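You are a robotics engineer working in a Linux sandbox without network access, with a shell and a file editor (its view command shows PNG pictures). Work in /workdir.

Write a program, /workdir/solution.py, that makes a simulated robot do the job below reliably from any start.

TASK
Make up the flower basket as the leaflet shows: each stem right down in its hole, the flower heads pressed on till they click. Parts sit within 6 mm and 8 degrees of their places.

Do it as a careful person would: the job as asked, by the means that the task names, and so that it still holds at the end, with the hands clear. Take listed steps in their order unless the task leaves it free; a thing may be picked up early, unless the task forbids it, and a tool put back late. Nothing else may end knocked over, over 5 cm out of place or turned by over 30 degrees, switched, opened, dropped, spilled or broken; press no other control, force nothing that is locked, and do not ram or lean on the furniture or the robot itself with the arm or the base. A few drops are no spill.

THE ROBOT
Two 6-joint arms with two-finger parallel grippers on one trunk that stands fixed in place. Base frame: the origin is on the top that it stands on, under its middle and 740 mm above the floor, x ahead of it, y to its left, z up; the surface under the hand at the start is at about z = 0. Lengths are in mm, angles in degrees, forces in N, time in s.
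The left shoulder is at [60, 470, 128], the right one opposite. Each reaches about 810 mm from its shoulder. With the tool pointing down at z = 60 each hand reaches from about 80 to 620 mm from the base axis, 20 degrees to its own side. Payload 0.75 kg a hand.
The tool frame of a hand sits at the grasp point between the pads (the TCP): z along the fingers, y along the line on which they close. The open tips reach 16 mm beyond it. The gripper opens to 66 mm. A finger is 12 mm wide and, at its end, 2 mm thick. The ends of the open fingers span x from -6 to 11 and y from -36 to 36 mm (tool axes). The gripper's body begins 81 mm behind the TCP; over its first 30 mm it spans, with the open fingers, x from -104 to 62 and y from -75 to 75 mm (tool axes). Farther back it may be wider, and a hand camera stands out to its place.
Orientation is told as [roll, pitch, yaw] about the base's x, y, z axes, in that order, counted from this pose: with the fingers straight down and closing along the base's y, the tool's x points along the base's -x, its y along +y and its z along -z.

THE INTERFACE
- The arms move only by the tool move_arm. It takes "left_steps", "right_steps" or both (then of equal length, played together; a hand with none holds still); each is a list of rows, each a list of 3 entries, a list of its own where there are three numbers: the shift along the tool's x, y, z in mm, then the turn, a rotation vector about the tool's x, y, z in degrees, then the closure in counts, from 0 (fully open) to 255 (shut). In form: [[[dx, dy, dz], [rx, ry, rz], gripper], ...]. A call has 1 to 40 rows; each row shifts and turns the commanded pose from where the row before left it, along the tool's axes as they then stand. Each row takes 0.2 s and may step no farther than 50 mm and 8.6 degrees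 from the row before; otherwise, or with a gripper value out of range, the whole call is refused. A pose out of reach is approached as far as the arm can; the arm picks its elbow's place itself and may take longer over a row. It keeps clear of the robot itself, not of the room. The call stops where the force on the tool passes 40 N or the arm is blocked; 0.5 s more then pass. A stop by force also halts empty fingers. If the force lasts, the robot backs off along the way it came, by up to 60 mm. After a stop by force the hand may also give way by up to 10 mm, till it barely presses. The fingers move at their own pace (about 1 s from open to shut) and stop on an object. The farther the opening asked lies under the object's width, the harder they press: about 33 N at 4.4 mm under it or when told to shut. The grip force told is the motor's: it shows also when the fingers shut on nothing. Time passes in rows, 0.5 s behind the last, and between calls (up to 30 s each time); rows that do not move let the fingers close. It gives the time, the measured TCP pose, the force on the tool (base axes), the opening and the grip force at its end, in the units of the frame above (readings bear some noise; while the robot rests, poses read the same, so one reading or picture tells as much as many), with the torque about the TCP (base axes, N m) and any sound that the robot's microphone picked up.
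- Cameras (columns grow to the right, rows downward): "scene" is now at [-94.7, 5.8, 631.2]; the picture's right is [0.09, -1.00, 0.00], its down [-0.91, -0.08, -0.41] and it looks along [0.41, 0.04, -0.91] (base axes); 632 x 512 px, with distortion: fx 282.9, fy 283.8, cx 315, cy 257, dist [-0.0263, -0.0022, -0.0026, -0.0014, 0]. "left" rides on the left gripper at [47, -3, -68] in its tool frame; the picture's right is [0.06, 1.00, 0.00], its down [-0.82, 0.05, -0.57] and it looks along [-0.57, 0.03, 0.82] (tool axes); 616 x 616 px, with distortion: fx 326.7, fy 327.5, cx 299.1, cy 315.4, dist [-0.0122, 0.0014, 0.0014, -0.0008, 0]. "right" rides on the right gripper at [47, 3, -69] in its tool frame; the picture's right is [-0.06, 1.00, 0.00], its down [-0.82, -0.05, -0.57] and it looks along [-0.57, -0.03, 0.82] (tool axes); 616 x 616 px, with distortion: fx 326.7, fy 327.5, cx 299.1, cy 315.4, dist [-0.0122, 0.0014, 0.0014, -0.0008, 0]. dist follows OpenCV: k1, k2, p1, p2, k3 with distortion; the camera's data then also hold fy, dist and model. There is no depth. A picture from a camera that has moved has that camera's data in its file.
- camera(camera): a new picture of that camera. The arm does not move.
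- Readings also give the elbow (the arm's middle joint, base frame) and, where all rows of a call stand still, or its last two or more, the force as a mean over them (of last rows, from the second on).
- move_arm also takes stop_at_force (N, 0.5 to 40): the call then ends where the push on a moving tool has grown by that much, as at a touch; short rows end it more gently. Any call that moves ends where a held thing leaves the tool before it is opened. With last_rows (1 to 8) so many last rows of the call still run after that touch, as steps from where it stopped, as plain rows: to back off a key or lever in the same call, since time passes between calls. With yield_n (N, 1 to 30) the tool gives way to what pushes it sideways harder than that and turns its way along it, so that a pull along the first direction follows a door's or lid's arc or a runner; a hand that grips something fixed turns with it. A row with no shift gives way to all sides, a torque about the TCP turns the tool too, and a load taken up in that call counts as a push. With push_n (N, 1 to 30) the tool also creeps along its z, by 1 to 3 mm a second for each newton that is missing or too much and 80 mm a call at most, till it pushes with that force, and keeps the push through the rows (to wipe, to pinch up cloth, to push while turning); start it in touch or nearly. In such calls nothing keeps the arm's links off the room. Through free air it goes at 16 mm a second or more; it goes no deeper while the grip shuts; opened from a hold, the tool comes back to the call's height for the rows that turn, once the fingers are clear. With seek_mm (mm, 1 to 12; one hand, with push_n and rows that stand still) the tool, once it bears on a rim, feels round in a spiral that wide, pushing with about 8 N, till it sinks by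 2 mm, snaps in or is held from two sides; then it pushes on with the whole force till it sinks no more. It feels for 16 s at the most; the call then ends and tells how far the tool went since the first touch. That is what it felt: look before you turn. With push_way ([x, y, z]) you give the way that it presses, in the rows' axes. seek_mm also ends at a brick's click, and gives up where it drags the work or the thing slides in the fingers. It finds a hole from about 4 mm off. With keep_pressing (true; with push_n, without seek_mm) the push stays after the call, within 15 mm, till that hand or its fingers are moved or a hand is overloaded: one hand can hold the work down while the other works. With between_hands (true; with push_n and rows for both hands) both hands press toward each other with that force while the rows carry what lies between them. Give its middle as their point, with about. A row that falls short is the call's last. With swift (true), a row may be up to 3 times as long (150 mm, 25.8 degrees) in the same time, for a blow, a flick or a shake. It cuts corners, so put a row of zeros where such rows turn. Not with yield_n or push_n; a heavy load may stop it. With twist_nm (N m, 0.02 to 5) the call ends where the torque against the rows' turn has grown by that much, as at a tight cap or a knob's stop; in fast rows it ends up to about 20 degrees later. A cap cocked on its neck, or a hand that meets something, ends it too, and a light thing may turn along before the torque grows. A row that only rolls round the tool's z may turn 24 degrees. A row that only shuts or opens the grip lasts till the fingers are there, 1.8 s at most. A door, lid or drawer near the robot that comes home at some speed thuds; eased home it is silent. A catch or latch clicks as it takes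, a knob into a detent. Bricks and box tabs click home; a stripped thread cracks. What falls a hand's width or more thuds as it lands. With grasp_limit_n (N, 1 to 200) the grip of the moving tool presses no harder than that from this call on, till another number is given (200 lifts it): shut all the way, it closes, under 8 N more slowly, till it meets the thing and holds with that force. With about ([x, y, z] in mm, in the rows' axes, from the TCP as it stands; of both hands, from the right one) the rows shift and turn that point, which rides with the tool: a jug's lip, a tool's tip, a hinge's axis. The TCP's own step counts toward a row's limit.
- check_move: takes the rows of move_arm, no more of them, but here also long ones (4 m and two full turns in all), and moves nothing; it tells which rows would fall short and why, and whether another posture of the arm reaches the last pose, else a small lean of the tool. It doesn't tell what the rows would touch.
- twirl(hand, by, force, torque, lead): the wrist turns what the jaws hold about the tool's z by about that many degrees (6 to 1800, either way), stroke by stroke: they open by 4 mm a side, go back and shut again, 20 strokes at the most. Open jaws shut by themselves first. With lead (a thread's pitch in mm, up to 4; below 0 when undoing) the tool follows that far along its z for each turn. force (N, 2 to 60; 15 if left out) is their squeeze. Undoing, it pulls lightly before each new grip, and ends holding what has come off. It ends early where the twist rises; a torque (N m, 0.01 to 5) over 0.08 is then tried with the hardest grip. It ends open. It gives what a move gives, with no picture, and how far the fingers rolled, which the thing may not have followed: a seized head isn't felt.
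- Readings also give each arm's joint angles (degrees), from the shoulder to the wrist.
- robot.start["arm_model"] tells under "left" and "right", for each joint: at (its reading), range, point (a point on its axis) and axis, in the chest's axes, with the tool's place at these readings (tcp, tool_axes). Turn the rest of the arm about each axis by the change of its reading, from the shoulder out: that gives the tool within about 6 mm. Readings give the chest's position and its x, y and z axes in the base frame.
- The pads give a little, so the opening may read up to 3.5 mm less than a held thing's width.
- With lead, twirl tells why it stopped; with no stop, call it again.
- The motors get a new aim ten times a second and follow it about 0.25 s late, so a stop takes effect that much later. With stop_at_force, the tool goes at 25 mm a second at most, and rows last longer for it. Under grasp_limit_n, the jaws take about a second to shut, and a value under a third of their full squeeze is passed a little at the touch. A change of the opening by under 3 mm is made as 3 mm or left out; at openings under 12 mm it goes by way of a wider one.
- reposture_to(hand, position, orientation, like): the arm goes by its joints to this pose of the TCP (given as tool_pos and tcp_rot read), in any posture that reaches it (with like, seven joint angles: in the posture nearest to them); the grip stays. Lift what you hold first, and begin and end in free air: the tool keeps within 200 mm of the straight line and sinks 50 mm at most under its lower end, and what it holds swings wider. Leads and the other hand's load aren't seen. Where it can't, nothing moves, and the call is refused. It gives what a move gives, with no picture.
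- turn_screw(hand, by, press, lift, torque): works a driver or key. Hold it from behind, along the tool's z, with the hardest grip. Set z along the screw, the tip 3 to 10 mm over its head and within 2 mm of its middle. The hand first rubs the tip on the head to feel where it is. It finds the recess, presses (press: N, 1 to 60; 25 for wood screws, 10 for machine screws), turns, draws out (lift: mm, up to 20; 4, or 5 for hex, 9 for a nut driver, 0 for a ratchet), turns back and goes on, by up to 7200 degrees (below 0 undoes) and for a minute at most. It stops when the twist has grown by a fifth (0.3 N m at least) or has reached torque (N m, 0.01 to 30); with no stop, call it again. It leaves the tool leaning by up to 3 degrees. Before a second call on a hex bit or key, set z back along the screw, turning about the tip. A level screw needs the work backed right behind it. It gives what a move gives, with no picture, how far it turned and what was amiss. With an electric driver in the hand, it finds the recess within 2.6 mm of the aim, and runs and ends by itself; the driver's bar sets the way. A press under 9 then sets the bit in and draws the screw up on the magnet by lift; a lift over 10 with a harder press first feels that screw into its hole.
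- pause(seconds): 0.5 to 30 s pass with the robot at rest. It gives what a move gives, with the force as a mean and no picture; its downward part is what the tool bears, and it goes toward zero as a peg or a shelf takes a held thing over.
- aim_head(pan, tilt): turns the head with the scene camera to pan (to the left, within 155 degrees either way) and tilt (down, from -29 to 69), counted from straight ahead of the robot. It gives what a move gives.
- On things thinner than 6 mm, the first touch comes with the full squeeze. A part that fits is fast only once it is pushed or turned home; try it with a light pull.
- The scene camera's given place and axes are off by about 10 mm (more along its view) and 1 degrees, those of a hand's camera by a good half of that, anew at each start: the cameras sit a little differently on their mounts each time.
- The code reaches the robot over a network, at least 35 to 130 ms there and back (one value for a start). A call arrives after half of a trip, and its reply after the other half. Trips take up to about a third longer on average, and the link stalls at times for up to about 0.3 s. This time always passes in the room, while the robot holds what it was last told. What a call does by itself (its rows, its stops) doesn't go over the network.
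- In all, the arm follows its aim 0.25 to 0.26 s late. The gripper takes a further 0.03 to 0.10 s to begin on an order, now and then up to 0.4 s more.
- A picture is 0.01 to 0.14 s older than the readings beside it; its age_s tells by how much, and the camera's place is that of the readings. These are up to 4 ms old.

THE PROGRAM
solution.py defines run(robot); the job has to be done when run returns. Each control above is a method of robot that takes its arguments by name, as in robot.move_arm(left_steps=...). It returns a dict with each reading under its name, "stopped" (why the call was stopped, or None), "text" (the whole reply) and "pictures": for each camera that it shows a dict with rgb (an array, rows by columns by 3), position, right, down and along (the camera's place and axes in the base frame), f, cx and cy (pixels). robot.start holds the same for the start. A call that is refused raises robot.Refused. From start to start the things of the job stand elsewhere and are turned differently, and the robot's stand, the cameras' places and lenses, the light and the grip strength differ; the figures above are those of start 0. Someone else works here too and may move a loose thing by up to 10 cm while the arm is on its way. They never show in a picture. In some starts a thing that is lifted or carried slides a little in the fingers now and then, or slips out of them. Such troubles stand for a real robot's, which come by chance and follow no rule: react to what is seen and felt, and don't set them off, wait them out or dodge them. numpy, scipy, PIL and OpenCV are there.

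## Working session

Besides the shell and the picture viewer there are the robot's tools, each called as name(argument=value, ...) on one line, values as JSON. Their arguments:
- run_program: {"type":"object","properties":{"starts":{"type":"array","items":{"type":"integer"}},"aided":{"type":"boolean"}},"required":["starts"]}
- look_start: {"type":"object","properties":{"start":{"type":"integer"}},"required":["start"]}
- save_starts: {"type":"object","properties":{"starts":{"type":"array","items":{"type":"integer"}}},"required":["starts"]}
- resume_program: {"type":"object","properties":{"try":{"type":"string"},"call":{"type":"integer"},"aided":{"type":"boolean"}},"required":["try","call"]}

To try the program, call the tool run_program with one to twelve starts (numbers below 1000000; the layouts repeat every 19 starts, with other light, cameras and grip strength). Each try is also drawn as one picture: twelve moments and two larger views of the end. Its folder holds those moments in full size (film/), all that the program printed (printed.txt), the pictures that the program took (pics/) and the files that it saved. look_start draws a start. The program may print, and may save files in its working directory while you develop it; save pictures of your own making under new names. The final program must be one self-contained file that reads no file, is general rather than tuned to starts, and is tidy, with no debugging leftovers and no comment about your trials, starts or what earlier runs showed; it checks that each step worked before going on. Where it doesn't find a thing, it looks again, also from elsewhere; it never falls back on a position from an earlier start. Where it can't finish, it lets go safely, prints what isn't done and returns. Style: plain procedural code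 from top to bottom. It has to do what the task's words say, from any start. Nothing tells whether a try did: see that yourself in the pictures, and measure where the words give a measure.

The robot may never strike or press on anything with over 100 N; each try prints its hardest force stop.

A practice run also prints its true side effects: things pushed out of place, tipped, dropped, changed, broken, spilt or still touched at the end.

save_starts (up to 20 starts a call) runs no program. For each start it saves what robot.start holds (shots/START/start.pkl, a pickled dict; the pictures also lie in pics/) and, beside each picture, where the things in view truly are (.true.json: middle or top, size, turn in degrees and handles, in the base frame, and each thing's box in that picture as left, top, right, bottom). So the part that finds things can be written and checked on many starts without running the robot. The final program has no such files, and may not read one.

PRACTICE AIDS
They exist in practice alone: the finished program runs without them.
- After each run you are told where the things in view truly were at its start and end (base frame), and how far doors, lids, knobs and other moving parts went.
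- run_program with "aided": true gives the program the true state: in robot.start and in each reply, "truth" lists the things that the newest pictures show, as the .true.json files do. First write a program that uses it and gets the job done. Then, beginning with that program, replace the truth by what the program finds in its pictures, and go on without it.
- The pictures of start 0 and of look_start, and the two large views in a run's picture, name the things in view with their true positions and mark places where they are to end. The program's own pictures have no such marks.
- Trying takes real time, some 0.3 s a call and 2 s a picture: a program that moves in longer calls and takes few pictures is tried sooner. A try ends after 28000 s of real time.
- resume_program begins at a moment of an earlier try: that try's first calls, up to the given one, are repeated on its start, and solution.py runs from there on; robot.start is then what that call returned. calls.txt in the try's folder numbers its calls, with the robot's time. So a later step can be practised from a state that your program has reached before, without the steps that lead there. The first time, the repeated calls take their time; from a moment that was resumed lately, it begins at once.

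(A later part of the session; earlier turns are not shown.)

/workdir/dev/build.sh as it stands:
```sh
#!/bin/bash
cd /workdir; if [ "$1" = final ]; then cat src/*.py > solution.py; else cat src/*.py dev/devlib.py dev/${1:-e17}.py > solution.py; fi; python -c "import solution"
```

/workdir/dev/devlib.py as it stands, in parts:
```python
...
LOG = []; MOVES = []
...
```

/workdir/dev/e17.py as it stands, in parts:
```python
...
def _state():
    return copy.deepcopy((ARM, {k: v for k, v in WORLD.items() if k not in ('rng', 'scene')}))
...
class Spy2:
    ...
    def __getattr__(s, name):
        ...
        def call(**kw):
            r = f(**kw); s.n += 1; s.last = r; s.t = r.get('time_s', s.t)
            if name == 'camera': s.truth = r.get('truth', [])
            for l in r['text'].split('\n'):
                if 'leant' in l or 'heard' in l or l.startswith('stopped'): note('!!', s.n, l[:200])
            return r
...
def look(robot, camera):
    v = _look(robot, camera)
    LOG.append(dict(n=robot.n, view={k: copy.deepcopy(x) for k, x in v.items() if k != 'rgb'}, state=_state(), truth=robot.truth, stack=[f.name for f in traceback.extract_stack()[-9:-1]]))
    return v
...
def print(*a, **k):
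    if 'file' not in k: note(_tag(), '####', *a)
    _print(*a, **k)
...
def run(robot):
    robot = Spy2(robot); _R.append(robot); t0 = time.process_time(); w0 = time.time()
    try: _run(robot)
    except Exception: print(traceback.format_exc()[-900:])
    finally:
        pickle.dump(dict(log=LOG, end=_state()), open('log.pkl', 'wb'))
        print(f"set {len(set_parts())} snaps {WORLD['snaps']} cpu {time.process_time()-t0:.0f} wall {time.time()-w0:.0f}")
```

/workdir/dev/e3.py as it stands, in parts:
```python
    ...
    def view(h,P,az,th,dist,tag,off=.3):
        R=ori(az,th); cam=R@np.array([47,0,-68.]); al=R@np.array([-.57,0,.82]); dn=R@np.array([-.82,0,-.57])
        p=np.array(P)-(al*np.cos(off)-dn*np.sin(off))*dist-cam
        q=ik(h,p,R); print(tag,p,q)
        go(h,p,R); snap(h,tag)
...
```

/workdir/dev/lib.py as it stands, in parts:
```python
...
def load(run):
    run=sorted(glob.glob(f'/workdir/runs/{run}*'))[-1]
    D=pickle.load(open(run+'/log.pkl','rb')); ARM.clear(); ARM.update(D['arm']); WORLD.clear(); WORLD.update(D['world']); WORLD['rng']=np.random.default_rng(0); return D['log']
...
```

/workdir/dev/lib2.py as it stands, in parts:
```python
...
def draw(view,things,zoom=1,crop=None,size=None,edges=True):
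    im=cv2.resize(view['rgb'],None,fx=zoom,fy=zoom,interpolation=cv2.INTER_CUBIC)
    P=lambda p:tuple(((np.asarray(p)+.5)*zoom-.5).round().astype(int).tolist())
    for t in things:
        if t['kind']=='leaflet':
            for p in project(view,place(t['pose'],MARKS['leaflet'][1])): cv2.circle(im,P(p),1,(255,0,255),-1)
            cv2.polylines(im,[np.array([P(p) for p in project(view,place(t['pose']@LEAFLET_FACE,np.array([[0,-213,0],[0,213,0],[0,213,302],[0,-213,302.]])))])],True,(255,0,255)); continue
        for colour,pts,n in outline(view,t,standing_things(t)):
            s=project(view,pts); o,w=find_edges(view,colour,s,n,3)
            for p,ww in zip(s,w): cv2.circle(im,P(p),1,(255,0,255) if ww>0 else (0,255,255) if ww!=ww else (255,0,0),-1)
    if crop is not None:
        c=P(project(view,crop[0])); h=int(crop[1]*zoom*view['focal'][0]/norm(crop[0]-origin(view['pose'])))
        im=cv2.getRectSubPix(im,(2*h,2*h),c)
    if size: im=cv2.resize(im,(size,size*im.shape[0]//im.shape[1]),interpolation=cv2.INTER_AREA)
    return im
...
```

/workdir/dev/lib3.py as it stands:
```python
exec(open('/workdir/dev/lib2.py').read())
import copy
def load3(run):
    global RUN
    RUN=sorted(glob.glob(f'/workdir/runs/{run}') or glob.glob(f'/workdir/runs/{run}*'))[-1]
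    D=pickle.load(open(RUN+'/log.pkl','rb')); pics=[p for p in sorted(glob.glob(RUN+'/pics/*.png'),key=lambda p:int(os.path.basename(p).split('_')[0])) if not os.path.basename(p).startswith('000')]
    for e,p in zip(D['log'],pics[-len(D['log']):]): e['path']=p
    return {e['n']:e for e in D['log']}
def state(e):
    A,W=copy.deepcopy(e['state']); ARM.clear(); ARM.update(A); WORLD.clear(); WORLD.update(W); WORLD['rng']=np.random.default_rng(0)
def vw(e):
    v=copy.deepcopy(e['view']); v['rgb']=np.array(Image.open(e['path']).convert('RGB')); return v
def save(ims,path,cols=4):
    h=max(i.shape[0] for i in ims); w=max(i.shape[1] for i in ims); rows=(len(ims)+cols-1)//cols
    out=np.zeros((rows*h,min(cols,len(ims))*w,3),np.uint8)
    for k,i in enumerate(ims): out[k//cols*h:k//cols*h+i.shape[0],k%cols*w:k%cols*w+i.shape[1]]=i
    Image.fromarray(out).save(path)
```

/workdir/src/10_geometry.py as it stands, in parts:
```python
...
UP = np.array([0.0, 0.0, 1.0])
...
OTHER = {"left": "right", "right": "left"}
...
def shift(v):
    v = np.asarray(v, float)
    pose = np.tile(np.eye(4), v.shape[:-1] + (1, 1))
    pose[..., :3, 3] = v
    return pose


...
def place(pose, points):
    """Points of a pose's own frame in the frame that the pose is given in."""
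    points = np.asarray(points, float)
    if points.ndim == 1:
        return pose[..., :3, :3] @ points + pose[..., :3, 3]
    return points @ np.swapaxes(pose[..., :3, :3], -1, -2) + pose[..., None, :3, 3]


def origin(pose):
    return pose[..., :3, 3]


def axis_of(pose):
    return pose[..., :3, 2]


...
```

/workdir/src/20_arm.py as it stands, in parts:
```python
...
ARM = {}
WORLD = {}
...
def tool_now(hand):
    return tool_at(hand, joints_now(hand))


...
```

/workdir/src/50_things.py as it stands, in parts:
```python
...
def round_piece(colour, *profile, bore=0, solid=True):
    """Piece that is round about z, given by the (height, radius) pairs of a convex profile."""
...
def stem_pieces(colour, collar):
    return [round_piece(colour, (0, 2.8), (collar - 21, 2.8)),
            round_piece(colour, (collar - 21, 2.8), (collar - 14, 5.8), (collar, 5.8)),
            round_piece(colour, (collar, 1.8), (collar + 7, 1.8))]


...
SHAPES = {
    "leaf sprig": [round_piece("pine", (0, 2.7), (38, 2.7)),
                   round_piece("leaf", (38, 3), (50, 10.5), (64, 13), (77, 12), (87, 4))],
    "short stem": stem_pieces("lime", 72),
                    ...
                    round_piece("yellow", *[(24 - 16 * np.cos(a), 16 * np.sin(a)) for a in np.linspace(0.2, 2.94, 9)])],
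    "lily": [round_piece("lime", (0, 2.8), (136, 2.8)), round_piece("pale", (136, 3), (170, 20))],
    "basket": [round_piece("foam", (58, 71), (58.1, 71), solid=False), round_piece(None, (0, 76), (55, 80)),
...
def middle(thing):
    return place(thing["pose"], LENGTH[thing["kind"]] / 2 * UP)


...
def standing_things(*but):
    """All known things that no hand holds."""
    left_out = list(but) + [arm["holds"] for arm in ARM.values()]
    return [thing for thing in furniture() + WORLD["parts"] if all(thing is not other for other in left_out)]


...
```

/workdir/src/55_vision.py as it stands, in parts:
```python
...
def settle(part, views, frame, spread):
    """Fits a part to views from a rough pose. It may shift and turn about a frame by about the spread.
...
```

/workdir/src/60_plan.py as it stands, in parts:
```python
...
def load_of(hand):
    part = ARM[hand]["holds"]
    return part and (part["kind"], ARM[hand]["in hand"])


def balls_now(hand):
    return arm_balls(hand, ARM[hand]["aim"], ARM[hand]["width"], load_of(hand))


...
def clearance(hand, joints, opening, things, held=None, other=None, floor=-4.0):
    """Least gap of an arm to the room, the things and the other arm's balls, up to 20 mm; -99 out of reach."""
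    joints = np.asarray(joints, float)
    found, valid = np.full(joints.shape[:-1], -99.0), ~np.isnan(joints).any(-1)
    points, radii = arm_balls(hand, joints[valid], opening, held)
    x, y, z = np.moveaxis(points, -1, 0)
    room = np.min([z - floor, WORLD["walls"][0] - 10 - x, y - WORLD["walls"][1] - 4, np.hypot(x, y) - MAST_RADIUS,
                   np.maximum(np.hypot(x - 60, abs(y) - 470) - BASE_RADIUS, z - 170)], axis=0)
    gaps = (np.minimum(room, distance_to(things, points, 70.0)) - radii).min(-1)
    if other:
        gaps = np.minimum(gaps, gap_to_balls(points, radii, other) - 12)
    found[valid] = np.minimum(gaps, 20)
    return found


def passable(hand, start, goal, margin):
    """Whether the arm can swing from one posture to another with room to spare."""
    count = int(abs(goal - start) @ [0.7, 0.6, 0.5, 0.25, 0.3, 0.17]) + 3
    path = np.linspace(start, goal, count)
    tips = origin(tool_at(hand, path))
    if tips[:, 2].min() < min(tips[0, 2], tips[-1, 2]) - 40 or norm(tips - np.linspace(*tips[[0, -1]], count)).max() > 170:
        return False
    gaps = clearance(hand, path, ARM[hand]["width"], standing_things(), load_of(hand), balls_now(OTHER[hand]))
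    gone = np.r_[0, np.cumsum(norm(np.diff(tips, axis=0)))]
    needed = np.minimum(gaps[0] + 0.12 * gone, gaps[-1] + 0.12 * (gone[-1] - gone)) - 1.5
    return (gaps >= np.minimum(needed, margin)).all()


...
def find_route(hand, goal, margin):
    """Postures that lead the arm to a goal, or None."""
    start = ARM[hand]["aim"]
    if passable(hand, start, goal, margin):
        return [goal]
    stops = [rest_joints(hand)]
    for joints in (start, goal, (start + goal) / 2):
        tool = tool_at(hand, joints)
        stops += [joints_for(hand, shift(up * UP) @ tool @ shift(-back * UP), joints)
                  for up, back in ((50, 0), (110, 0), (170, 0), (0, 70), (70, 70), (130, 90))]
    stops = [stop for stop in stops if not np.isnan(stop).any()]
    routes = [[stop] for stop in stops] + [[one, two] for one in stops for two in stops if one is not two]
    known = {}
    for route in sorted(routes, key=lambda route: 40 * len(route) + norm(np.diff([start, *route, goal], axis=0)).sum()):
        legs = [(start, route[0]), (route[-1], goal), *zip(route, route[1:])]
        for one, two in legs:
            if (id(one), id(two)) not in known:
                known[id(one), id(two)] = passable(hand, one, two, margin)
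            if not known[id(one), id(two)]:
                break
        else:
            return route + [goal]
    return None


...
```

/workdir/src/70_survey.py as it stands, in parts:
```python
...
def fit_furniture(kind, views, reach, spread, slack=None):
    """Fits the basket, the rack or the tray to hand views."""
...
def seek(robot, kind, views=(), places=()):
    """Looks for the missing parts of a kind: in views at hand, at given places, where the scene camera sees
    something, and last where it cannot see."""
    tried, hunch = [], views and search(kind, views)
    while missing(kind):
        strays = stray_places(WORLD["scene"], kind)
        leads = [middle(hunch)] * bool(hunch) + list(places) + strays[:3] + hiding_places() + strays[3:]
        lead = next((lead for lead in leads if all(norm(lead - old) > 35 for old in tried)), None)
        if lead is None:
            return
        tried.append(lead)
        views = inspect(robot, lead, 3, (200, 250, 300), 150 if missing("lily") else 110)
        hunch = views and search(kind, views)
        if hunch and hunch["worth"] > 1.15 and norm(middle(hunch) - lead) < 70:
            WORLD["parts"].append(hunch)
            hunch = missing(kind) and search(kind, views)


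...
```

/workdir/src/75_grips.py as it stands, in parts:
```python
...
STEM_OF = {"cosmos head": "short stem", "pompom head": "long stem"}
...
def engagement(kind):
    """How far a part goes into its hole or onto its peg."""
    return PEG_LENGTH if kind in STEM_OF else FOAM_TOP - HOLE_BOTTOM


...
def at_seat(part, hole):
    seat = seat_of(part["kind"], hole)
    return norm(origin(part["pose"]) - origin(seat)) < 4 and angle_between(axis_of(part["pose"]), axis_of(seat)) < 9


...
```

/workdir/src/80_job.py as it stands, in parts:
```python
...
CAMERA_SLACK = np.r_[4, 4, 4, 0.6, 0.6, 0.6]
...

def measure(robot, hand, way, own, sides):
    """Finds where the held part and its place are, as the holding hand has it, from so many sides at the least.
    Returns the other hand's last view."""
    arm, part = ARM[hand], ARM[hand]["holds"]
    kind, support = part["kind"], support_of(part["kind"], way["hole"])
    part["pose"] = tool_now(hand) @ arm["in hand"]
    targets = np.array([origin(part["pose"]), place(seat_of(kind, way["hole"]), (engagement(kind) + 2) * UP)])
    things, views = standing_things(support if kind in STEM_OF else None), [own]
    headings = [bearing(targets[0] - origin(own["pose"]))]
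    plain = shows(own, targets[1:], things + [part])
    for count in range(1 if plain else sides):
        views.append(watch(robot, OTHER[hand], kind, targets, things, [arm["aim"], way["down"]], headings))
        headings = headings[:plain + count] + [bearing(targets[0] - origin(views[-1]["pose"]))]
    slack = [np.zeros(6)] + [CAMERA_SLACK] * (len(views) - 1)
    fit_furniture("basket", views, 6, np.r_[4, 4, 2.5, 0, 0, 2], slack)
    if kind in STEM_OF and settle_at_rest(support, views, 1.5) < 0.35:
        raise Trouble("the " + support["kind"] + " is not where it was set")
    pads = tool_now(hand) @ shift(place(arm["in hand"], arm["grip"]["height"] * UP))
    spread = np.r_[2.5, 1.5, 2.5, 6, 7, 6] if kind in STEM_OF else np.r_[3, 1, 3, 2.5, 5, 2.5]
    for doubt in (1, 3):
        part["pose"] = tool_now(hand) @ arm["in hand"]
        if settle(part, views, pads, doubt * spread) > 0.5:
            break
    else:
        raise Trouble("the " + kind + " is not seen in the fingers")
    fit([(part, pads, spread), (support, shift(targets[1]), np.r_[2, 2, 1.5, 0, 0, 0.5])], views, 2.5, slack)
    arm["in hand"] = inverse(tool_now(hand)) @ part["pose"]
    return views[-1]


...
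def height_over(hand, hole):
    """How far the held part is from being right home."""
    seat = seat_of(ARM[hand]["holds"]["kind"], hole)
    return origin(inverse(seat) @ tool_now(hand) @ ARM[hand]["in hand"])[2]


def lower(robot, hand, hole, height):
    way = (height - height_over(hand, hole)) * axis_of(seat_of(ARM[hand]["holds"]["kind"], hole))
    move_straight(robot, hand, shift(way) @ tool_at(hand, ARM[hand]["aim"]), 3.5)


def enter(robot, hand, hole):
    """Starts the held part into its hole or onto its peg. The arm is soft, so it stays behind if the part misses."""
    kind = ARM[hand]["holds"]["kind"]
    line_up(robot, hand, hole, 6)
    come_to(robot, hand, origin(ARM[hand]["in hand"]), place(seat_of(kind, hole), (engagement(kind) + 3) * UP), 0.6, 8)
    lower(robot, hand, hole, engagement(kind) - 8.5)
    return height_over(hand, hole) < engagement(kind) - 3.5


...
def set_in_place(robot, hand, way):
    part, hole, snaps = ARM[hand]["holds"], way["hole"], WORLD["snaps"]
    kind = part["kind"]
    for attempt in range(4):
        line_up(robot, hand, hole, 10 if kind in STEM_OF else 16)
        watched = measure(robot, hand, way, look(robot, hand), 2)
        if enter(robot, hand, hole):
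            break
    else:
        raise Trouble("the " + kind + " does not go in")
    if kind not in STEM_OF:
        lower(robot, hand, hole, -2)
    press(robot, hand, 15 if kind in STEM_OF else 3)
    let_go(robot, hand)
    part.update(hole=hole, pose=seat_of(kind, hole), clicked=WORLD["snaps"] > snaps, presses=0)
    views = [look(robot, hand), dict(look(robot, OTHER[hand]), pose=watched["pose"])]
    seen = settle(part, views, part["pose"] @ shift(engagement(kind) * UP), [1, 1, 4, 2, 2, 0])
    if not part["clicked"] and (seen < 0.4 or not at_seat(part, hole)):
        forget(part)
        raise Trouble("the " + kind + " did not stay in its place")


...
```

View /workdir/pics/a.png

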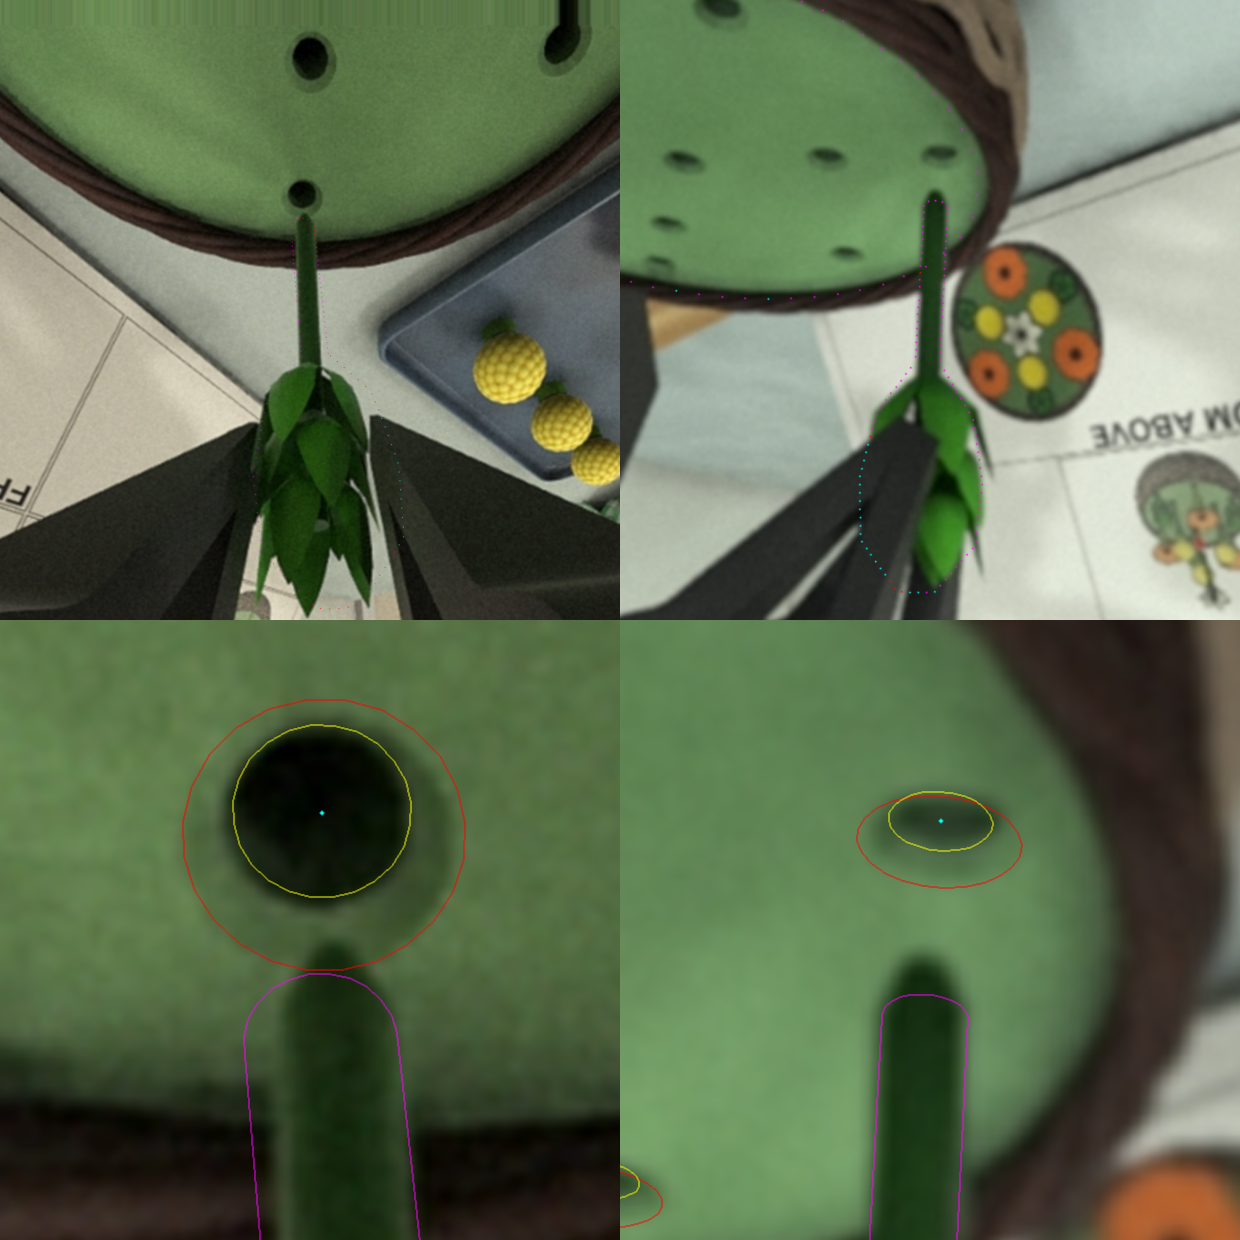

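```bash
cd /workdir && python - <<'EOF'
def rep(p,a,b):
    s=open(p).read(); assert a in s,(p,a); open(p,'w').write(s.replace(a,b))
rep('src/50_things.py','''[round_piece("pine", (0, 2.7), (38, 2.7)),
                   round_piece("leaf", (38, 3), (50, 10.5), (64, 13), (77, 12), (87, 4))]''','''[round_piece("pine", (0, 0.9), (3.5, 2.4), (40, 2.4)),
                   round_piece("leaf", (40, 3), (52, 10.5), (66, 13), (79, 12), (88, 4))]''')
rep('src/50_things.py','round_piece(colour, (0, 2.8), (collar - 21, 2.8))','round_piece(colour, (0, 1.2), (3.5, 2.8), (collar - 21, 2.8))')
rep('src/50_things.py','round_piece("lime", (0, 2.8), (136, 2.8))','round_piece("lime", (0, 1.2), (3.5, 2.8), (136, 2.8))')
rep('src/60_plan.py','''    stops = [stop for stop in stops if not np.isnan(stop).any()]
''','''    stops = [stop for stop, gap in zip(stops, room_now(hand, stops)) if gap >= margin]
''')
rep('src/60_plan.py','''    gaps = clearance(hand, path, ARM[hand]["width"], standing_things(), load_of(hand), balls_now(OTHER[hand]))
''','''    gaps = room_now(hand, path)
''')
rep('src/60_plan.py','''def passable(''','''def room_now(hand, joints):
    return clearance(hand, joints, ARM[hand]["width"], standing_things(), load_of(hand), balls_now(OTHER[hand]))


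def passable(''')
rep('src/60_plan.py','''    room = np.min([z - floor, WORLD["walls"][0] - 10 - x, y - WORLD["walls"][1] - 4, np.hypot''','''    room = np.min([z - floor, WORLD["walls"][0] - 10 - x, 2 * (y - radii - WORLD["walls"][1] - 6) + radii, np.hypot''')
rep('src/70_survey.py','leads = [middle(hunch)] * bool(hunch) + list(places)','leads = ([middle(hunch)] if hunch else []) + list(places)')
rep('src/80_job.py','''    slack = [np.zeros(6)] + [CAMERA_SLACK] * (len(views) - 1)
    fit_furniture("basket", views, 6, np.r_[4, 4, 2.5, 0, 0, 2], slack)
''','''    slack = tie_to_basket(views)
''')
rep('src/80_job.py','''def measure(robot''','''def tie_to_basket(views):
    """Fits the basket to the first view, and the cameras of the other views to the basket."""
    slack = [np.zeros(6)] + [CAMERA_SLACK] * (len(views) - 1)
    fit_furniture("basket", views, 6, np.r_[4, 4, 2.5, 0, 0, 2], slack)
    return slack


def measure(robot''')
rep('src/80_job.py','''    """Finds where the held part and its place are, as the holding hand has it, from so many sides at the least.
    Returns the other hand's last view."""''','''    """Finds where the held part and its place are, as the holding hand has it, from so many sides at the least."""''')
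rep('src/80_job.py','''    return views[-1]
''','')
rep('src/80_job.py','watched = measure(','measure(')
rep('src/80_job.py','''    views = [look(robot, hand), dict(look(robot, OTHER[hand]), pose=watched["pose"])]
''','''    views = [look(robot, hand), look(robot, OTHER[hand])]
    tie_to_basket(views)
''')
rep('src/80_job.py','''    lower(robot, hand, hole, engagement(kind) - 8.5)
    return height_over(hand, hole) < engagement(kind) - 3.5''','''    lower(robot, hand, hole, engagement(kind) - (9 if kind in STEM_OF else 12))
    return height_over(hand, hole) < engagement(kind) - (3.5 if kind in STEM_OF else 5.5)''')
rep('src/75_grips.py','origin(seat)) < 4 and','origin(seat)) < 5 and')
rep('dev/e17.py','''            if name == 'camera': s.truth = r.get('truth', [])
''','''            if name == 'camera': s.truth = r.get('truth', [])
            elif 'aim' in ARM.get('right', {}): MOVES.append(dict(n=s.n, name=name, kw=kw, r={k: v for k, v in r.items() if k not in ('text', 'truth', 'pictures')}, aim={h: ARM[h]['aim'].copy() for h in ARM}, cmd={h: ARM[h]['command'].copy() for h in ARM}, by=[f.name for f in traceback.extract_stack()[-8:-1]]))
''')
rep('dev/e17.py','dict(log=LOG, end=_state())','dict(log=LOG, moves=MOVES, end=_state())')
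EOF
dev/build.sh
```

```text
(no output)
```

run_program(starts=[8], aided=true)

```text
start 8: the program ran to its end; ended at 754 s after 660 calls; force stops 0; side effects: none; picture: runs/022_start8/film.png
truly, at the start (base frame, mm): foam-filled basket middle [334.0, 6.0, 31.0], turned -161.0 degrees; short stem middle [273.0, -136.0, 44.0], turned -91.0 degrees; long stem middle [331.0, -136.0, 59.0], turned -91.0 degrees; leaf sprig middle [271.0, -301.0, 48.0], turned -91.0 degrees; short stem middle [272.0, -191.0, 44.0], turned -91.0 degrees; long stem middle [330.0, -191.0, 59.0], turned -91.0 degrees; leaf sprig middle [329.0, -301.0, 48.0], turned -91.0 degrees; short stem middle [271.0, -246.0, 44.0], turned -91.0 degrees; long stem middle [329.0, -246.0, 59.0], turned -91.0 degrees; leaf sprig middle [387.0, -247.0, 48.0], turned -91.0 degrees; lily middle [387.0, -192.0, 89.0], turned -91.0 degrees; cosmos head middle [264.0, 319.0, 17.0], turned -82.0 degrees; pompom head middle [337.0, 329.0, 24.0], turned -82.0 degrees; cosmos head middle [274.0, 249.0, 17.0], turned -82.0 degrees; pompom head middle [347.0, 260.0, 24.0], turned -82.0 degrees; cosmos head middle [284.0, 180.0, 17.0], turned -82.0 degrees
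truly, at the end (base frame, mm): foam-filled basket middle [335.0, 8.0, 31.0], turned -161.0 degrees; short stem middle [389.0, -4.0, 62.0], turned -87.0 degrees; long stem middle [345.0, -25.0, 77.0], turned -56.0 degrees; leaf sprig middle [273.0, 20.0, 66.0], turned -90.0 degrees; short stem middle [316.0, 61.0, 62.0], turned -82.0 degrees; long stem middle [300.0, 15.0, 77.0], turned -84.0 degrees; leaf sprig middle [376.0, 55.0, 66.0], turned -52.0 degrees; short stem middle [297.0, -34.0, 62.0], turned -113.0 degrees; long stem middle [358.0, 33.0, 77.0], turned -77.0 degrees; leaf sprig middle [354.0, -52.0, 66.0], turned 155.0 degrees; lily middle [337.0, 9.0, 107.0], turned -82.0 degrees; cosmos head middle [314.0, 61.0, 107.0], turned -18.0 degrees; pompom head middle [344.0, -23.0, 144.0], turned -108.0 degrees; cosmos head middle [297.0, -32.0, 107.0], turned -95.0 degrees; pompom head middle [360.0, 30.0, 144.0], turned -106.0 degrees; cosmos head middle [388.0, -5.0, 107.0], turned -125.0 degrees
Trouble: no free way for the arm
Trouble: no free way for the arm
Trouble: no free way for the arm
Trouble: the rack has been moved
set 16 snaps 6 cpu 37 wall 1515
```

```bash
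cd /workdir; cp solution.py dev/solution_022.py; grep -E "==|####|!!|lower|come_to|relax|press_home|measure" runs/022_start8/notes.txt | sed -E 's/ in hand.*//; s/ +/ /g' | cut -c1-150
```

```text
[47 t49] choose_grip == leaf sprig [ 333.03 -305.04 48.93] tilt 0.3 hold ['right', 65.0, 20.0, 9.0] worth 8.4 open 48 lean 20 
[60 t64] measure foot in seat [-4.59 -0.94 69.77] tilt 3.6
[64 t67] measure foot in seat [ 1.81 -1.51 44.55] tilt 0.8
[68 t71] come_to miss [0.43 0.36 1.19] 
[69 t73] lower to 21.0: [-0.69 -0.1 24.87] F [1. 3. 2.6] 
[70 t75] lower to -2: [-1.86 1. 0.62] F [0.2 0.6 6.6] 
[72 t78] relax load 3.0 snaps 0 
[76 t81] choose_grip == leaf sprig [ 274.14 -304.84 48.11] tilt 0.3 hold ['right', 65.0, 30.0, 9.0] worth 7.9 open 48 lean 30 
[93 t100] measure foot in seat [ -1.28 0.21 101.07] tilt 1.1
[97 t104] measure foot in seat [ 1.65 -0.74 47.97] tilt 2.4
[102 t109] come_to miss [-0.4 0.07 1.03] 
[103 t111] lower to 21.0: [-1.34 -0.47 24.2 ] F [-0.6 1.3 3.4] 
[104 t113] lower to -2: [-2.93 0.17 0.36] F [0.2 2.9 6.8] 
[106 t116] relax load 3.0 snaps 0 
[110 t119] choose_grip == leaf sprig [ 391.11 -250.74 47.48] tilt 0.8 hold ['right', 65.0, 50.0, 9.0] worth 5.7 open 48 lean 49 
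[127 t142] measure foot in seat [ -0.64 0.03 103.18] tilt 3.4
[131 t145] measure foot in seat [-0.29 -0.99 50.99] tilt 0.8
[133 t148] come_to miss [0.48 0.03 0.26] 
[134 t149] lower to 21.0: [-0.88 -0.36 20.25] F [-1. 0.4 3.3] 
[135 t152] lower to -2: [-0.13 2.06 4.31] F [-1.2 1.7 10.7] 
[137 t154] relax load 3.0 snaps 0 
[141 t157] choose_grip == short stem [ 275.05 -194.55 41.54] tilt 0.6 hold ['right', 65.0, 20.0, 9.0] worth 8.5 open 33.6 lean 20 
[156 t176] measure foot in seat [ 0.09 -3.89 106.64] tilt 1.2
[160 t179] measure foot in seat [ 0.84 0.58 47.3 ] tilt 0.2
[169 t189] come_to miss [-0.03 0.14 -0.1 ] 
[170 t191] lower to 21.0: [ 1.16 -0.91 21.1 ] F [0.9 1.5 3.5] 
[171 t193] lower to -2: [ 0.11 -0.11 0.41] F [1. 0.7 6.5] 
[173 t196] relax load 3.0 snaps 0 
[177 t199] choose_grip == short stem [ 275.69 -139.38 41.14] tilt 0.8 hold ['right', 65.0, 20.0, 9.0] worth 8.4 open 33.6 lean 20 
[190 t213] measure foot in seat [ -0.96 0.65 108.52] tilt 1.1
[194 t217] measure foot in seat [ 0.48 -0.79 43.9 ] tilt 0.6
[197 t220] come_to miss [-0.3 -0.17 0.56] 
[198 t222] lower to 21.0: [-0.96 0.9 24.75] F [1.4 1.1 3.3] 
[199 t224] lower to -2: [-1.83 1.28 -1.13] F [-0.3 1.1 6.2] 
[201 t227] relax load 3.0 snaps 0 
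[205 t230] choose_grip == short stem [ 274.81 -249.46 41.84] tilt 0.6 hold ['right', 65.0, 30.0, 9.0] worth 7.9 open 33.6 lean 29 
[218 t244] measure foot in seat [ 1.28 -3.2 103.92] tilt 1.0
[222 t248] measure foot in seat [ 2.93 -0.98 50.96] tilt 0.2
[226 t252] come_to miss [-0.13 -0.2 -1.16] 
[227 t254] lower to 21.0: [ 0.09 0.21 22.99] F [ 0.6 -0.1 3.8] 
[228 t256] lower to -2: [-2.77 1.9 1.81] F [-1.2 -2.3 9.9] 
[230 t259] relax load 3.0 snaps 0 
[234 t262] choose_grip == long stem [ 332.93 -249.75 57.03] tilt 0.4 hold ['right', 95.0, 20.0, 9.0] worth 8.4 open 33.6 lean 20 
[251 t282] measure foot in seat [ -4.43 -2.08 106.27] tilt 0.5
[255 t285] measure foot in seat [ 0.58 -0.72 43.57] tilt 0.3
[257 t288] come_to miss [-0.35 0.29 -0.68] 
[258 t289] lower to 21.0: [ 0.76 -2.22 15.67] F [1.1 0.8 1.6] 
[259 t291] lower to -2: [-0.96 -0.94 -0.12] F [5.2 7.2 4.9] 
[261 t294] relax load 3.0 snaps 0 
[265 t297] choose_grip == long stem [ 333.36 -193.95 57.53] tilt 0.6 hold ['right', 95.0, 30.0, 9.0] worth 8.9 open 33.6 lean 30 
[282 t317] measure foot in seat [ -2.15 -3.91 124.2 ] tilt 0.7
[286 t321] measure foot in seat [ 0.89 -1.53 48.76] tilt 0.3
[288 t323] come_to miss [ 0.45 -0.28 -0.26] 
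[289 t325] lower to 21.0: [-0.76 -0.79 22.56] F [1.2 0.3 4.8] 
[290 t327] lower to -2: [-2.09 0.78 1.09] F [0.9 0. 8.2] 
[292 t330] relax load 3.0 snaps 0 
[296 t333] choose_grip == long stem [ 333.71 -139.02 56.97] tilt 1.3 hold ['right', 95.0, 30.0, 9.0] worth 8.1 open 33.6 lean 31 
[310 t347] measure foot in seat [ -0.66 -1.39 124.75] tilt 0.9
[314 t351] measure foot in seat [ 2.29 -1.29 48.45] tilt 0.4
[320 t358] come_to miss [-0.04 0.49 0.24] 
[321 t359] lower to 21.0: [-0.82 1.15 23.17] F [1.1 2. 3.2] 
[322 t362] lower to -2: [-1.71 1.09 0.29] F [0.6 2.3 7. ] 
[324 t364] relax load 3.0 snaps 0 
[328 t368] choose_grip == cosmos head [280.14 246.98 15.12] tilt 1.0 hold ['left', 21.0, 10.0, 9.0] worth 7.4 open 66 lean 10 
[341 t384] #### Trouble: no free way for the arm
[347 t389] #### Trouble: no free way for the arm
[353 t398] relax load 0 snaps 0 
[364 t411] choose_grip == cosmos head [128.25 109.68 13.58] tilt 4.9 hold ['left', 21.0, 20.0, 9.0] worth 8.4 open 66 lean 16 
[377 t427] measure foot in seat [ 0.16 0.61 52.45] tilt 2.4
[382 t432] #### Trouble: no free way for the arm
[392 t443] measure foot in seat [-0.87 -3.33 58.47] tilt 2.1
[396 t446] measure foot in seat [ 0.63 -1.14 19.09] tilt 0.6
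[400 t451] come_to miss [ 0.08 -0.02 -0.99] 
[401 t453] lower to -2.0: [ 1. 0.45 -0.17] F [ 0.9 -4. 8.5] 
!! 404 heard: snap
[405 t458] relax load 9.0 snaps 1 
[409 t461] choose_grip == cosmos head [269.93 317.56 15.5 ] tilt 2.8 hold ['left', 21.0, 30.0, 9.0] worth 7.5 open 66 lean 27 
[423 t479] measure foot in seat [-5.35 1.66 57.17] tilt 8.6
[426 t481] #### Trouble: the rack has been moved
[437 t492] measure foot in seat [ 1.38 -2.04 52.86] tilt 17.0
[442 t495] measure foot in seat [ 0.2 -1.39 53.52] tilt 4.4
[449 t503] measure foot in seat [-1.83 -1.28 16.91] tilt 13.4
[454 t509] come_to miss [ 0.41 -0.35 1.35] 
[455 t511] lower to -2.0: [2.42 0.7 3.23] F [ 0.3 -1.6 6.5] 
!! 458 heard: snap
[459 t516] relax load 9.0 snaps 2 
[463 t519] choose_grip == cosmos head [290.17 177.55 15.11] tilt 1.1 hold ['left', 21.0, 20.0, 9.0] worth 8.0 open 66 lean 19 
[478 t538] measure foot in seat [ 1.43 0.18 61.14] tilt 8.9
[484 t545] measure foot in seat [ 0.02 0.91 54.49] tilt 5.6
[492 t555] measure foot in seat [-0.42 1.6 16.46] tilt 7.6
[498 t562] come_to miss [-0.08 -0.1 0.52] 
[499 t564] lower to -2.0: [ 0.86 -0.22 4.6 ] F [ 2.4 -3.1 4.7] 
[509 t575] measure foot in seat [ 0.99 0.64 18.43] tilt 6.4
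[511 t578] come_to miss [-0.07 0.38 0.29] 
[512 t580] lower to -2.0: [ 0.88 -1.06 0.64] F [ 2.8 -4.8 -0.1] 
!! 515 heard: snap
[516 t586] relax load 9.0 snaps 3 
[520 t589] choose_grip == pompom head [343.51 327.55 23.95] tilt 1.1 hold ['left', 24.0, 20.0, 9.0] worth 8.5 open 54 lean 19 
[534 t607] measure foot in seat [ 2.21 1.43 46.13] tilt 4.2
[538 t611] measure foot in seat [ 1.45 1.53 18.97] tilt 1.7
[540 t613] come_to miss [ 0.33 -0.03 0.5 ] 
[541 t615] lower to -2.0: [-0.06 -0.94 0.91] F [ 0. -0.2 1.7] 
!! 545 heard: snap
[546 t622] relax load 12.0 snaps 4 
[550 t626] choose_grip == pompom head [353.47 258.37 23.47] tilt 0.3 hold ['left', 24.0, 20.0, 9.0] worth 8.5 open 54 lean 20 
[563 t641] measure foot in seat [ 0.08 -2.01 53.21] tilt 9.5
[567 t642] measure foot in seat [ 2.22 -3.09 56.8 ] tilt 3.7
[574 t650] measure foot in seat [-2.57 0.3 16.21] tilt 11.3
[583 t660] come_to miss [-0.23 -0. -0.8 ] 
!! 584 heard: snap
[584 t662] lower to -2.0: [1.88 0.59 1.38] F [ 5.3 -5.7 10.4] 
[590 t670] relax load 15.0 snaps 5 
[594 t673] choose_grip == pompom head [363.41 189.27 23.94] tilt 2.4 hold ['left', 24.0, 20.0, 9.0] worth 8.5 open 54 lean 22 
[608 t691] measure foot in seat [-2.2 -0.6 53.83] tilt 3.0
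[612 t695] measure foot in seat [ 1.35 -1.48 19.23] tilt 3.6
[613 t696] come_to miss [ 0.25 0.41 -1.78] 
!! 614 heard: snap
[614 t698] lower to -2.0: [1.1 1.09 1.11] F [ 4. -5.7 7.5] 
[620 t706] relax load 15.0 snaps 6 
[624 t709] choose_grip == lily [ 389.86 -195.31 88.23] tilt 0.9 hold ['right', 155.0, 30.0, 9.0] worth 5.5 open 60 lean 31 
[639 t727] measure foot in seat [ -2.13 -2.37 153.45] tilt 0.3
[646 t735] measure foot in seat [-1.23 -3.68 47.22] tilt 0.2
[650 t740] come_to miss [-0.14 0.51 -0.01] 
[651 t742] lower to 21.0: [-1.3 2.29 24.54] F [-1.2 -2.3 1. ] 
[652 t744] lower to -2: [-1.59 2.27 -0.75] F [0.1 0.8 5.2] 
[654 t747] relax load 3.0 snaps 6 
[660 t754] #### set 16 snaps 6 cpu 37 wall 1515
```

View /workdir/runs/022_start8/film.png

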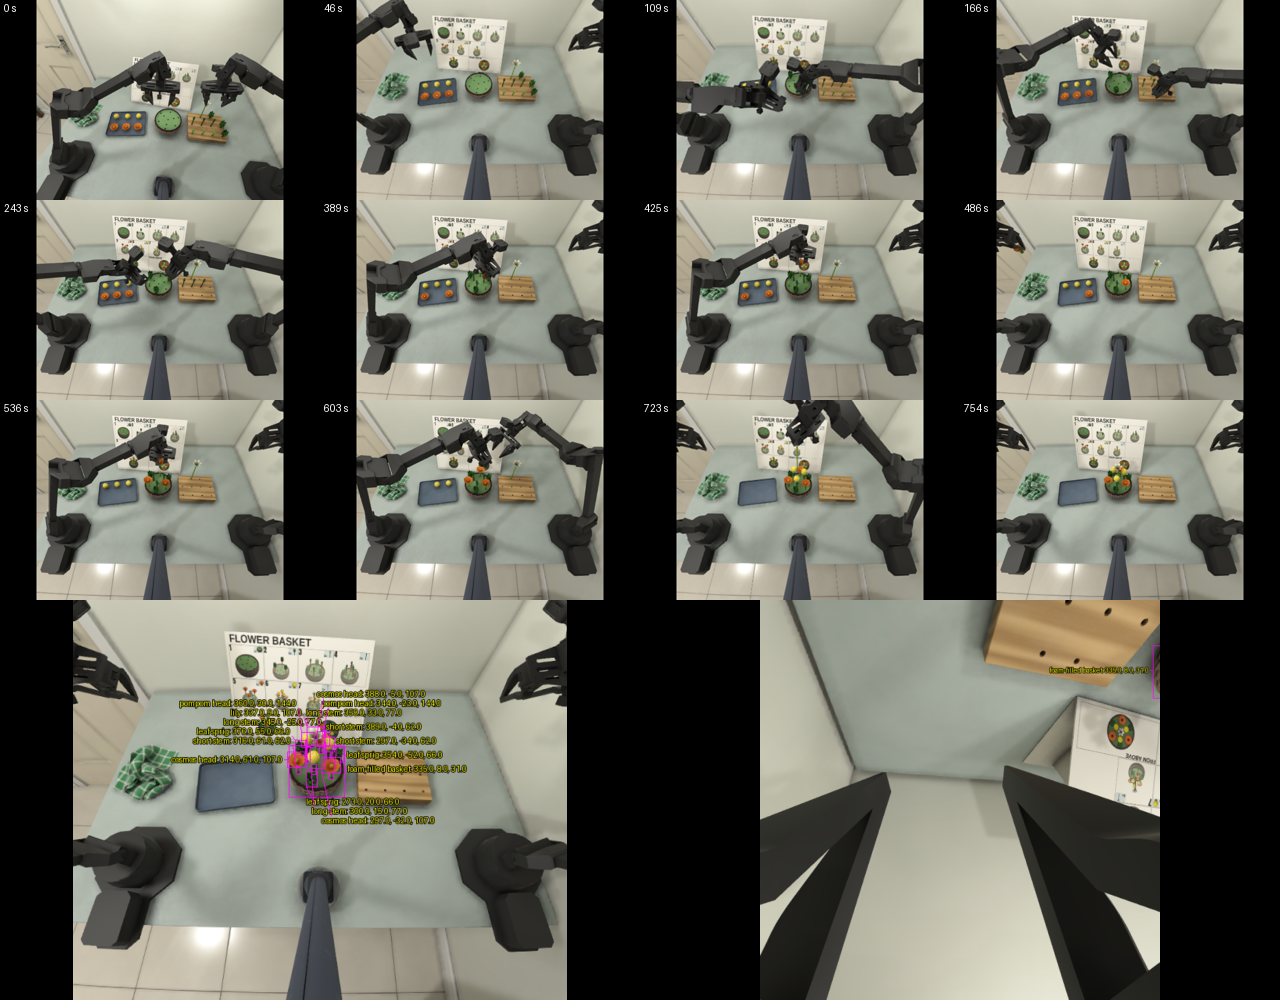

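```bash
cd /workdir && cat > /tmp/a.py <<'EOF'
import pickle,collections,sys,glob
D=pickle.load(open(sorted(glob.glob('/workdir/runs/'+sys.argv[1]+'*'))[-1]+'/log.pkl','rb'))
T=collections.Counter(); N=collections.Counter(); t=0
for m in D['moves']:
    by=[b for b in m['by'] if b not in ('g','run','call','follow','swing','take_step','<module>')]
    k='/'.join(by[-3:]); T[k]+=m['r']['time_s']-t; N[k]+=1; t=m['r']['time_s']
for k,v in T.most_common(24): print(f'{v:6.1f} {N[k]:4d} {v/N[k]:.1f} {k}')
print(len(D['log']))
EOF
cp /tmp/a.py dev/times.py; python /tmp/a.py 022; grep -E "settle.*(cosmos|pompom)" runs/022_start8/notes.txt | sed -E 's/ +/ /g' | cut -c1-150
```

```text
  97.4   60 1.6 measure/watch/travel
  61.1   39 1.6 hover/travel
  58.6   34 1.7 pick_up/move_straight
  53.5   53 1.0 enter/come_to/nudge
  51.0   34 1.5 pick_up/set_opening
  45.2   33 1.4 set_in_place/press
  44.0   18 2.4 set_in_place/line_up/move_straight
  38.2   25 1.5 pick_up/travel
  37.3   17 2.2 pick_up/withdraw/move_straight
  36.7   17 2.2 let_go/withdraw/move_straight
  28.6   17 1.7 enter/line_up/move_straight
  28.1   17 1.7 enter/lower/move_straight
  24.8   12 2.1 overview/rest_arms/travel
  22.9   10 2.3 set_in_place/lower/move_straight
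  22.3   15 1.5 calibrate/calibration_series/travel
  21.8   16 1.4 set_in_place/press/relax
  17.0   16 1.1 set_in_place/let_go/set_opening
  15.6    6 2.6 survey/inspect/travel
   9.2    5 1.8 hover/make_room/travel
   9.0    9 1.0 pick_up/come_to/nudge
   5.7    3 1.9 seek/inspect/travel
   4.0    2 2.0 _run_code/rest_arms/travel
   4.0    4 1.0 _run_code/take_stock/set_opening
   3.1    2 1.5 measure/watch/set_opening
188
[331 t370] settle 0.92 cosmos head [280.58 246.51 14.91] tilt 1.6 true-est [-6.58 2.49 2.09] tilt 0 z [4.0, 29.0] 
[367 t415] settle 0.92 cosmos head [127.77 108.81 13.08] tilt 3.4 true-est [-4.77 2.19 -0.08] tilt 0 z [0.0, 25.0] 
[377 t427] settle 0.81 cosmos head [396.8 -5.45 158.69] tilt 1.7 true-est [-6.8 2.45 1.31] tilt 3 z [146.0, 175.0] 
[392 t443] settle 0.93 cosmos head [299.46 -35.67 166.79] tilt 2.4 true-est [-5.46 1.67 -0.79] tilt 5 z [151.0, 182.0] 
[396 t446] settle 0.90 cosmos head [301.66 -37.49 126.49] tilt 0.9 true-est [-5.66 2.49 -0.49] tilt 4 z [111.0, 141.0] 
[409 t461] settle 0.89 cosmos head [302.91 -33.61 108.54] tilt 0.5 true-est [-4.91 1.61 -1.54] tilt 2 z [93.0, 120.0] 
[413 t467] settle 0.91 cosmos head [267.97 315.03 13.76] tilt 3.1 true-est [-3.97 2.97 3.24] tilt 0 z [4.0, 29.0] 
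[423 t479] settle 0.76 cosmos head [321.4 61.81 163.5 ] tilt 10.9 true-est [-6.4 3.19 0.5 ] tilt 4 z [150.0, 179.0] 
[437 t492] settle 0.75 cosmos head [322.22 59.49 159.95] tilt 15.6 true-est [-7.22 0.51 0.05] tilt 7 z [145.0, 176.0] 
[442 t495] settle 0.78 cosmos head [321.52 58.94 160.72] tilt 3.0 true-est [-7.52 0.06 0.28] tilt 11 z [142.0, 179.0] 
[449 t503] settle 0.91 cosmos head [318.58 57.53 123.48] tilt 9.9 true-est [-5.58 1.47 -2.48] tilt 14 z [102.0, 141.0] 
[463 t519] settle 0.90 cosmos head [320.5 59.83 108.41] tilt 1.4 true-est [-5.5 2.17 -1.41] tilt 2 z [93.0, 120.0] 
[467 t524] settle 0.92 cosmos head [291.34 177.55 14.43] tilt 4.5 true-est [-7.34 2.45 2.57] tilt 0 z [4.0, 29.0] 
[478 t538] settle 0.53 cosmos head [394.87 -5.99 165.23] tilt 11.3 true-est [-5.87 2.99 2.77] tilt 6 z [153.0, 184.0] 
[484 t545] settle 0.70 cosmos head [395.43 -6.02 161.66] tilt 5.4 true-est [-5.43 3.02 -0.66] tilt 4 z [147.0, 176.0] 
[492 t555] settle 0.94 cosmos head [393.91 -4.38 122.18] tilt 8.8 true-est [-4.91 2.38 0.82] tilt 8 z [107.0, 140.0] 
[509 t575] settle 0.89 cosmos head [395.87 -6.68 124.64] tilt 9.7 true-est [-4.87 3.68 1.36] tilt 3 z [112.0, 140.0] 
[520 t589] settle 0.92 cosmos head [393.46 -8.56 106.69] tilt 1.4 true-est [-5.46 3.56 0.31] tilt 2 z [93.0, 120.0] 
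[523 t594] settle 0.93 pompom head [344.15 326.96 23.46] tilt 0.8 true-est [-7.15 2.04 0.54] tilt 0 z [4.0, 44.0] 
[534 t607] settle 0.75 pompom head [354.36 -26.54 189.77] tilt 4.7 true-est [-6.36 1.54 0.23] tilt 2 z [170.0, 210.0] 
[538 t611] settle 0.92 pompom head [353.82 -27.68 162.33] tilt 1.7 true-est [-5.82 2.68 0.67] tilt 2 z [143.0, 184.0] 
[550 t626] settle 0.96 pompom head [349.09 -25.74 143.46] tilt 1.3 true-est [-5.09 2.74 0.54] tilt 2 z [124.0, 164.0] 
[553 t630] settle 0.93 pompom head [354.41 257.45 22.36] tilt 0.3 true-est [-7.41 2.55 1.64] tilt 0 z [4.0, 44.0] 
[563 t641] settle 0.74 pompom head [364.34 32.94 197.82] tilt 3.2 true-est [-7.34 1.06 1.18] tilt 0 z [179.0, 219.0] 
[567 t642] settle 0.76 pompom head [362.46 31.42 198.37] tilt 3.2 true-est [-6.46 1.58 -0.37] tilt 10 z [175.0, 222.0] 
[574 t650] settle 0.91 pompom head [361.46 30.25 158.56] tilt 11.2 true-est [-5.46 2.75 -0.56] tilt 11 z [135.0, 181.0] 
[594 t673] settle 0.95 pompom head [364.86 27.91 143.64] tilt 1.4 true-est [-4.86 3.09 0.36] tilt 2 z [123.0, 164.0] 
[597 t677] settle 0.93 pompom head [363.79 188.41 23.04] tilt 1.5 true-est [ -3.79 -157.41 120.96] tilt 2 z [123.0, 164.0] 
[608 t691] settle 0.77 pompom head [305.22 13.31 198.28] tilt 3.7 true-est [ 38.78 -36.31 -54.28] tilt 2 z [124.0, 164.0] 
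[612 t695] settle 0.90 pompom head [304. 8.55 162.73] tilt 3.3 true-est [ 40. -31.55 -18.73] tilt 2 z [124.0, 164.0] 
[624 t709] settle 0.96 pompom head [304.14 12.71 143.8 ] tilt 1.0 true-est [ 39.86 -35.71 0.2 ] tilt 2 z [124.0, 164.0] 
```

```bash
cd /workdir && cat > /tmp/a.py <<'EOF'
exec(open('/workdir/dev/lib3.py').read())
L=load3('022_start8'); ns=list(L)
ims=[]
for n in (423,449,563,574):
    own=[k for k in ns if k<n and L[k]['view']['camera']=='left'][-1]
    obs=[k for k in ns if own<k<=n and L[k]['view']['camera']=='right']
    state(L[n]); views=[vw(L[k]) for k in [own]+obs]; hand='left'; arm=ARM[hand]; part=arm['holds']
    slack=tie_to_basket(views)
    part['pose']=tool_now(hand)@arm['in hand']; pads = tool_now(hand) @ shift(place(arm["in hand"], arm["grip"]["height"] * UP))
    print(n,len(views),origin(part['pose']),axis_of(part['pose'])); print(settle(part,views,pads,np.r_[2.5, 1.5, 2.5, 6, 7, 6]),origin(part['pose']),axis_of(part['pose']))
    row=[draw(v,[part],3,(origin(part['pose'])+5*UP,42),400) for v in views]
    ims+=(row+[np.zeros_like(row[0])]*3)[:3]
save(ims,'/workdir/pics/a.png',3)
EOF
sed -i 's/cv2.circle(im,P(p),1,(255,0,255) if ww>0/cv2.circle(im,P(p),2,(255,0,255) if ww>0/' dev/lib2.py; python /tmp/a.py
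```

```text
423 2 [321.46  58.85 149.28] [-0. -0.  1.]
0.7633136094674556 [322.23  64.05 151.23] [-0.07 -0.18  0.98]
449 3 [320.29  58.66 109.31] [-0. -0.  1.]
0.9155555555555556 [319.78  59.37 111.21] [-0.1  -0.16  0.98]
563 2 [363.1   30.33 177.84] [-0. -0.  1.]
0.7697368421052632 [362.37  30.07 178.38] [0.09 0.13 0.99]
574 3 [362.31  33.31 139.42] [0.02 0.02 1.  ]
0.9094827586206896 [363.59  33.42 139.12] [-0.11 -0.16  0.98]
```

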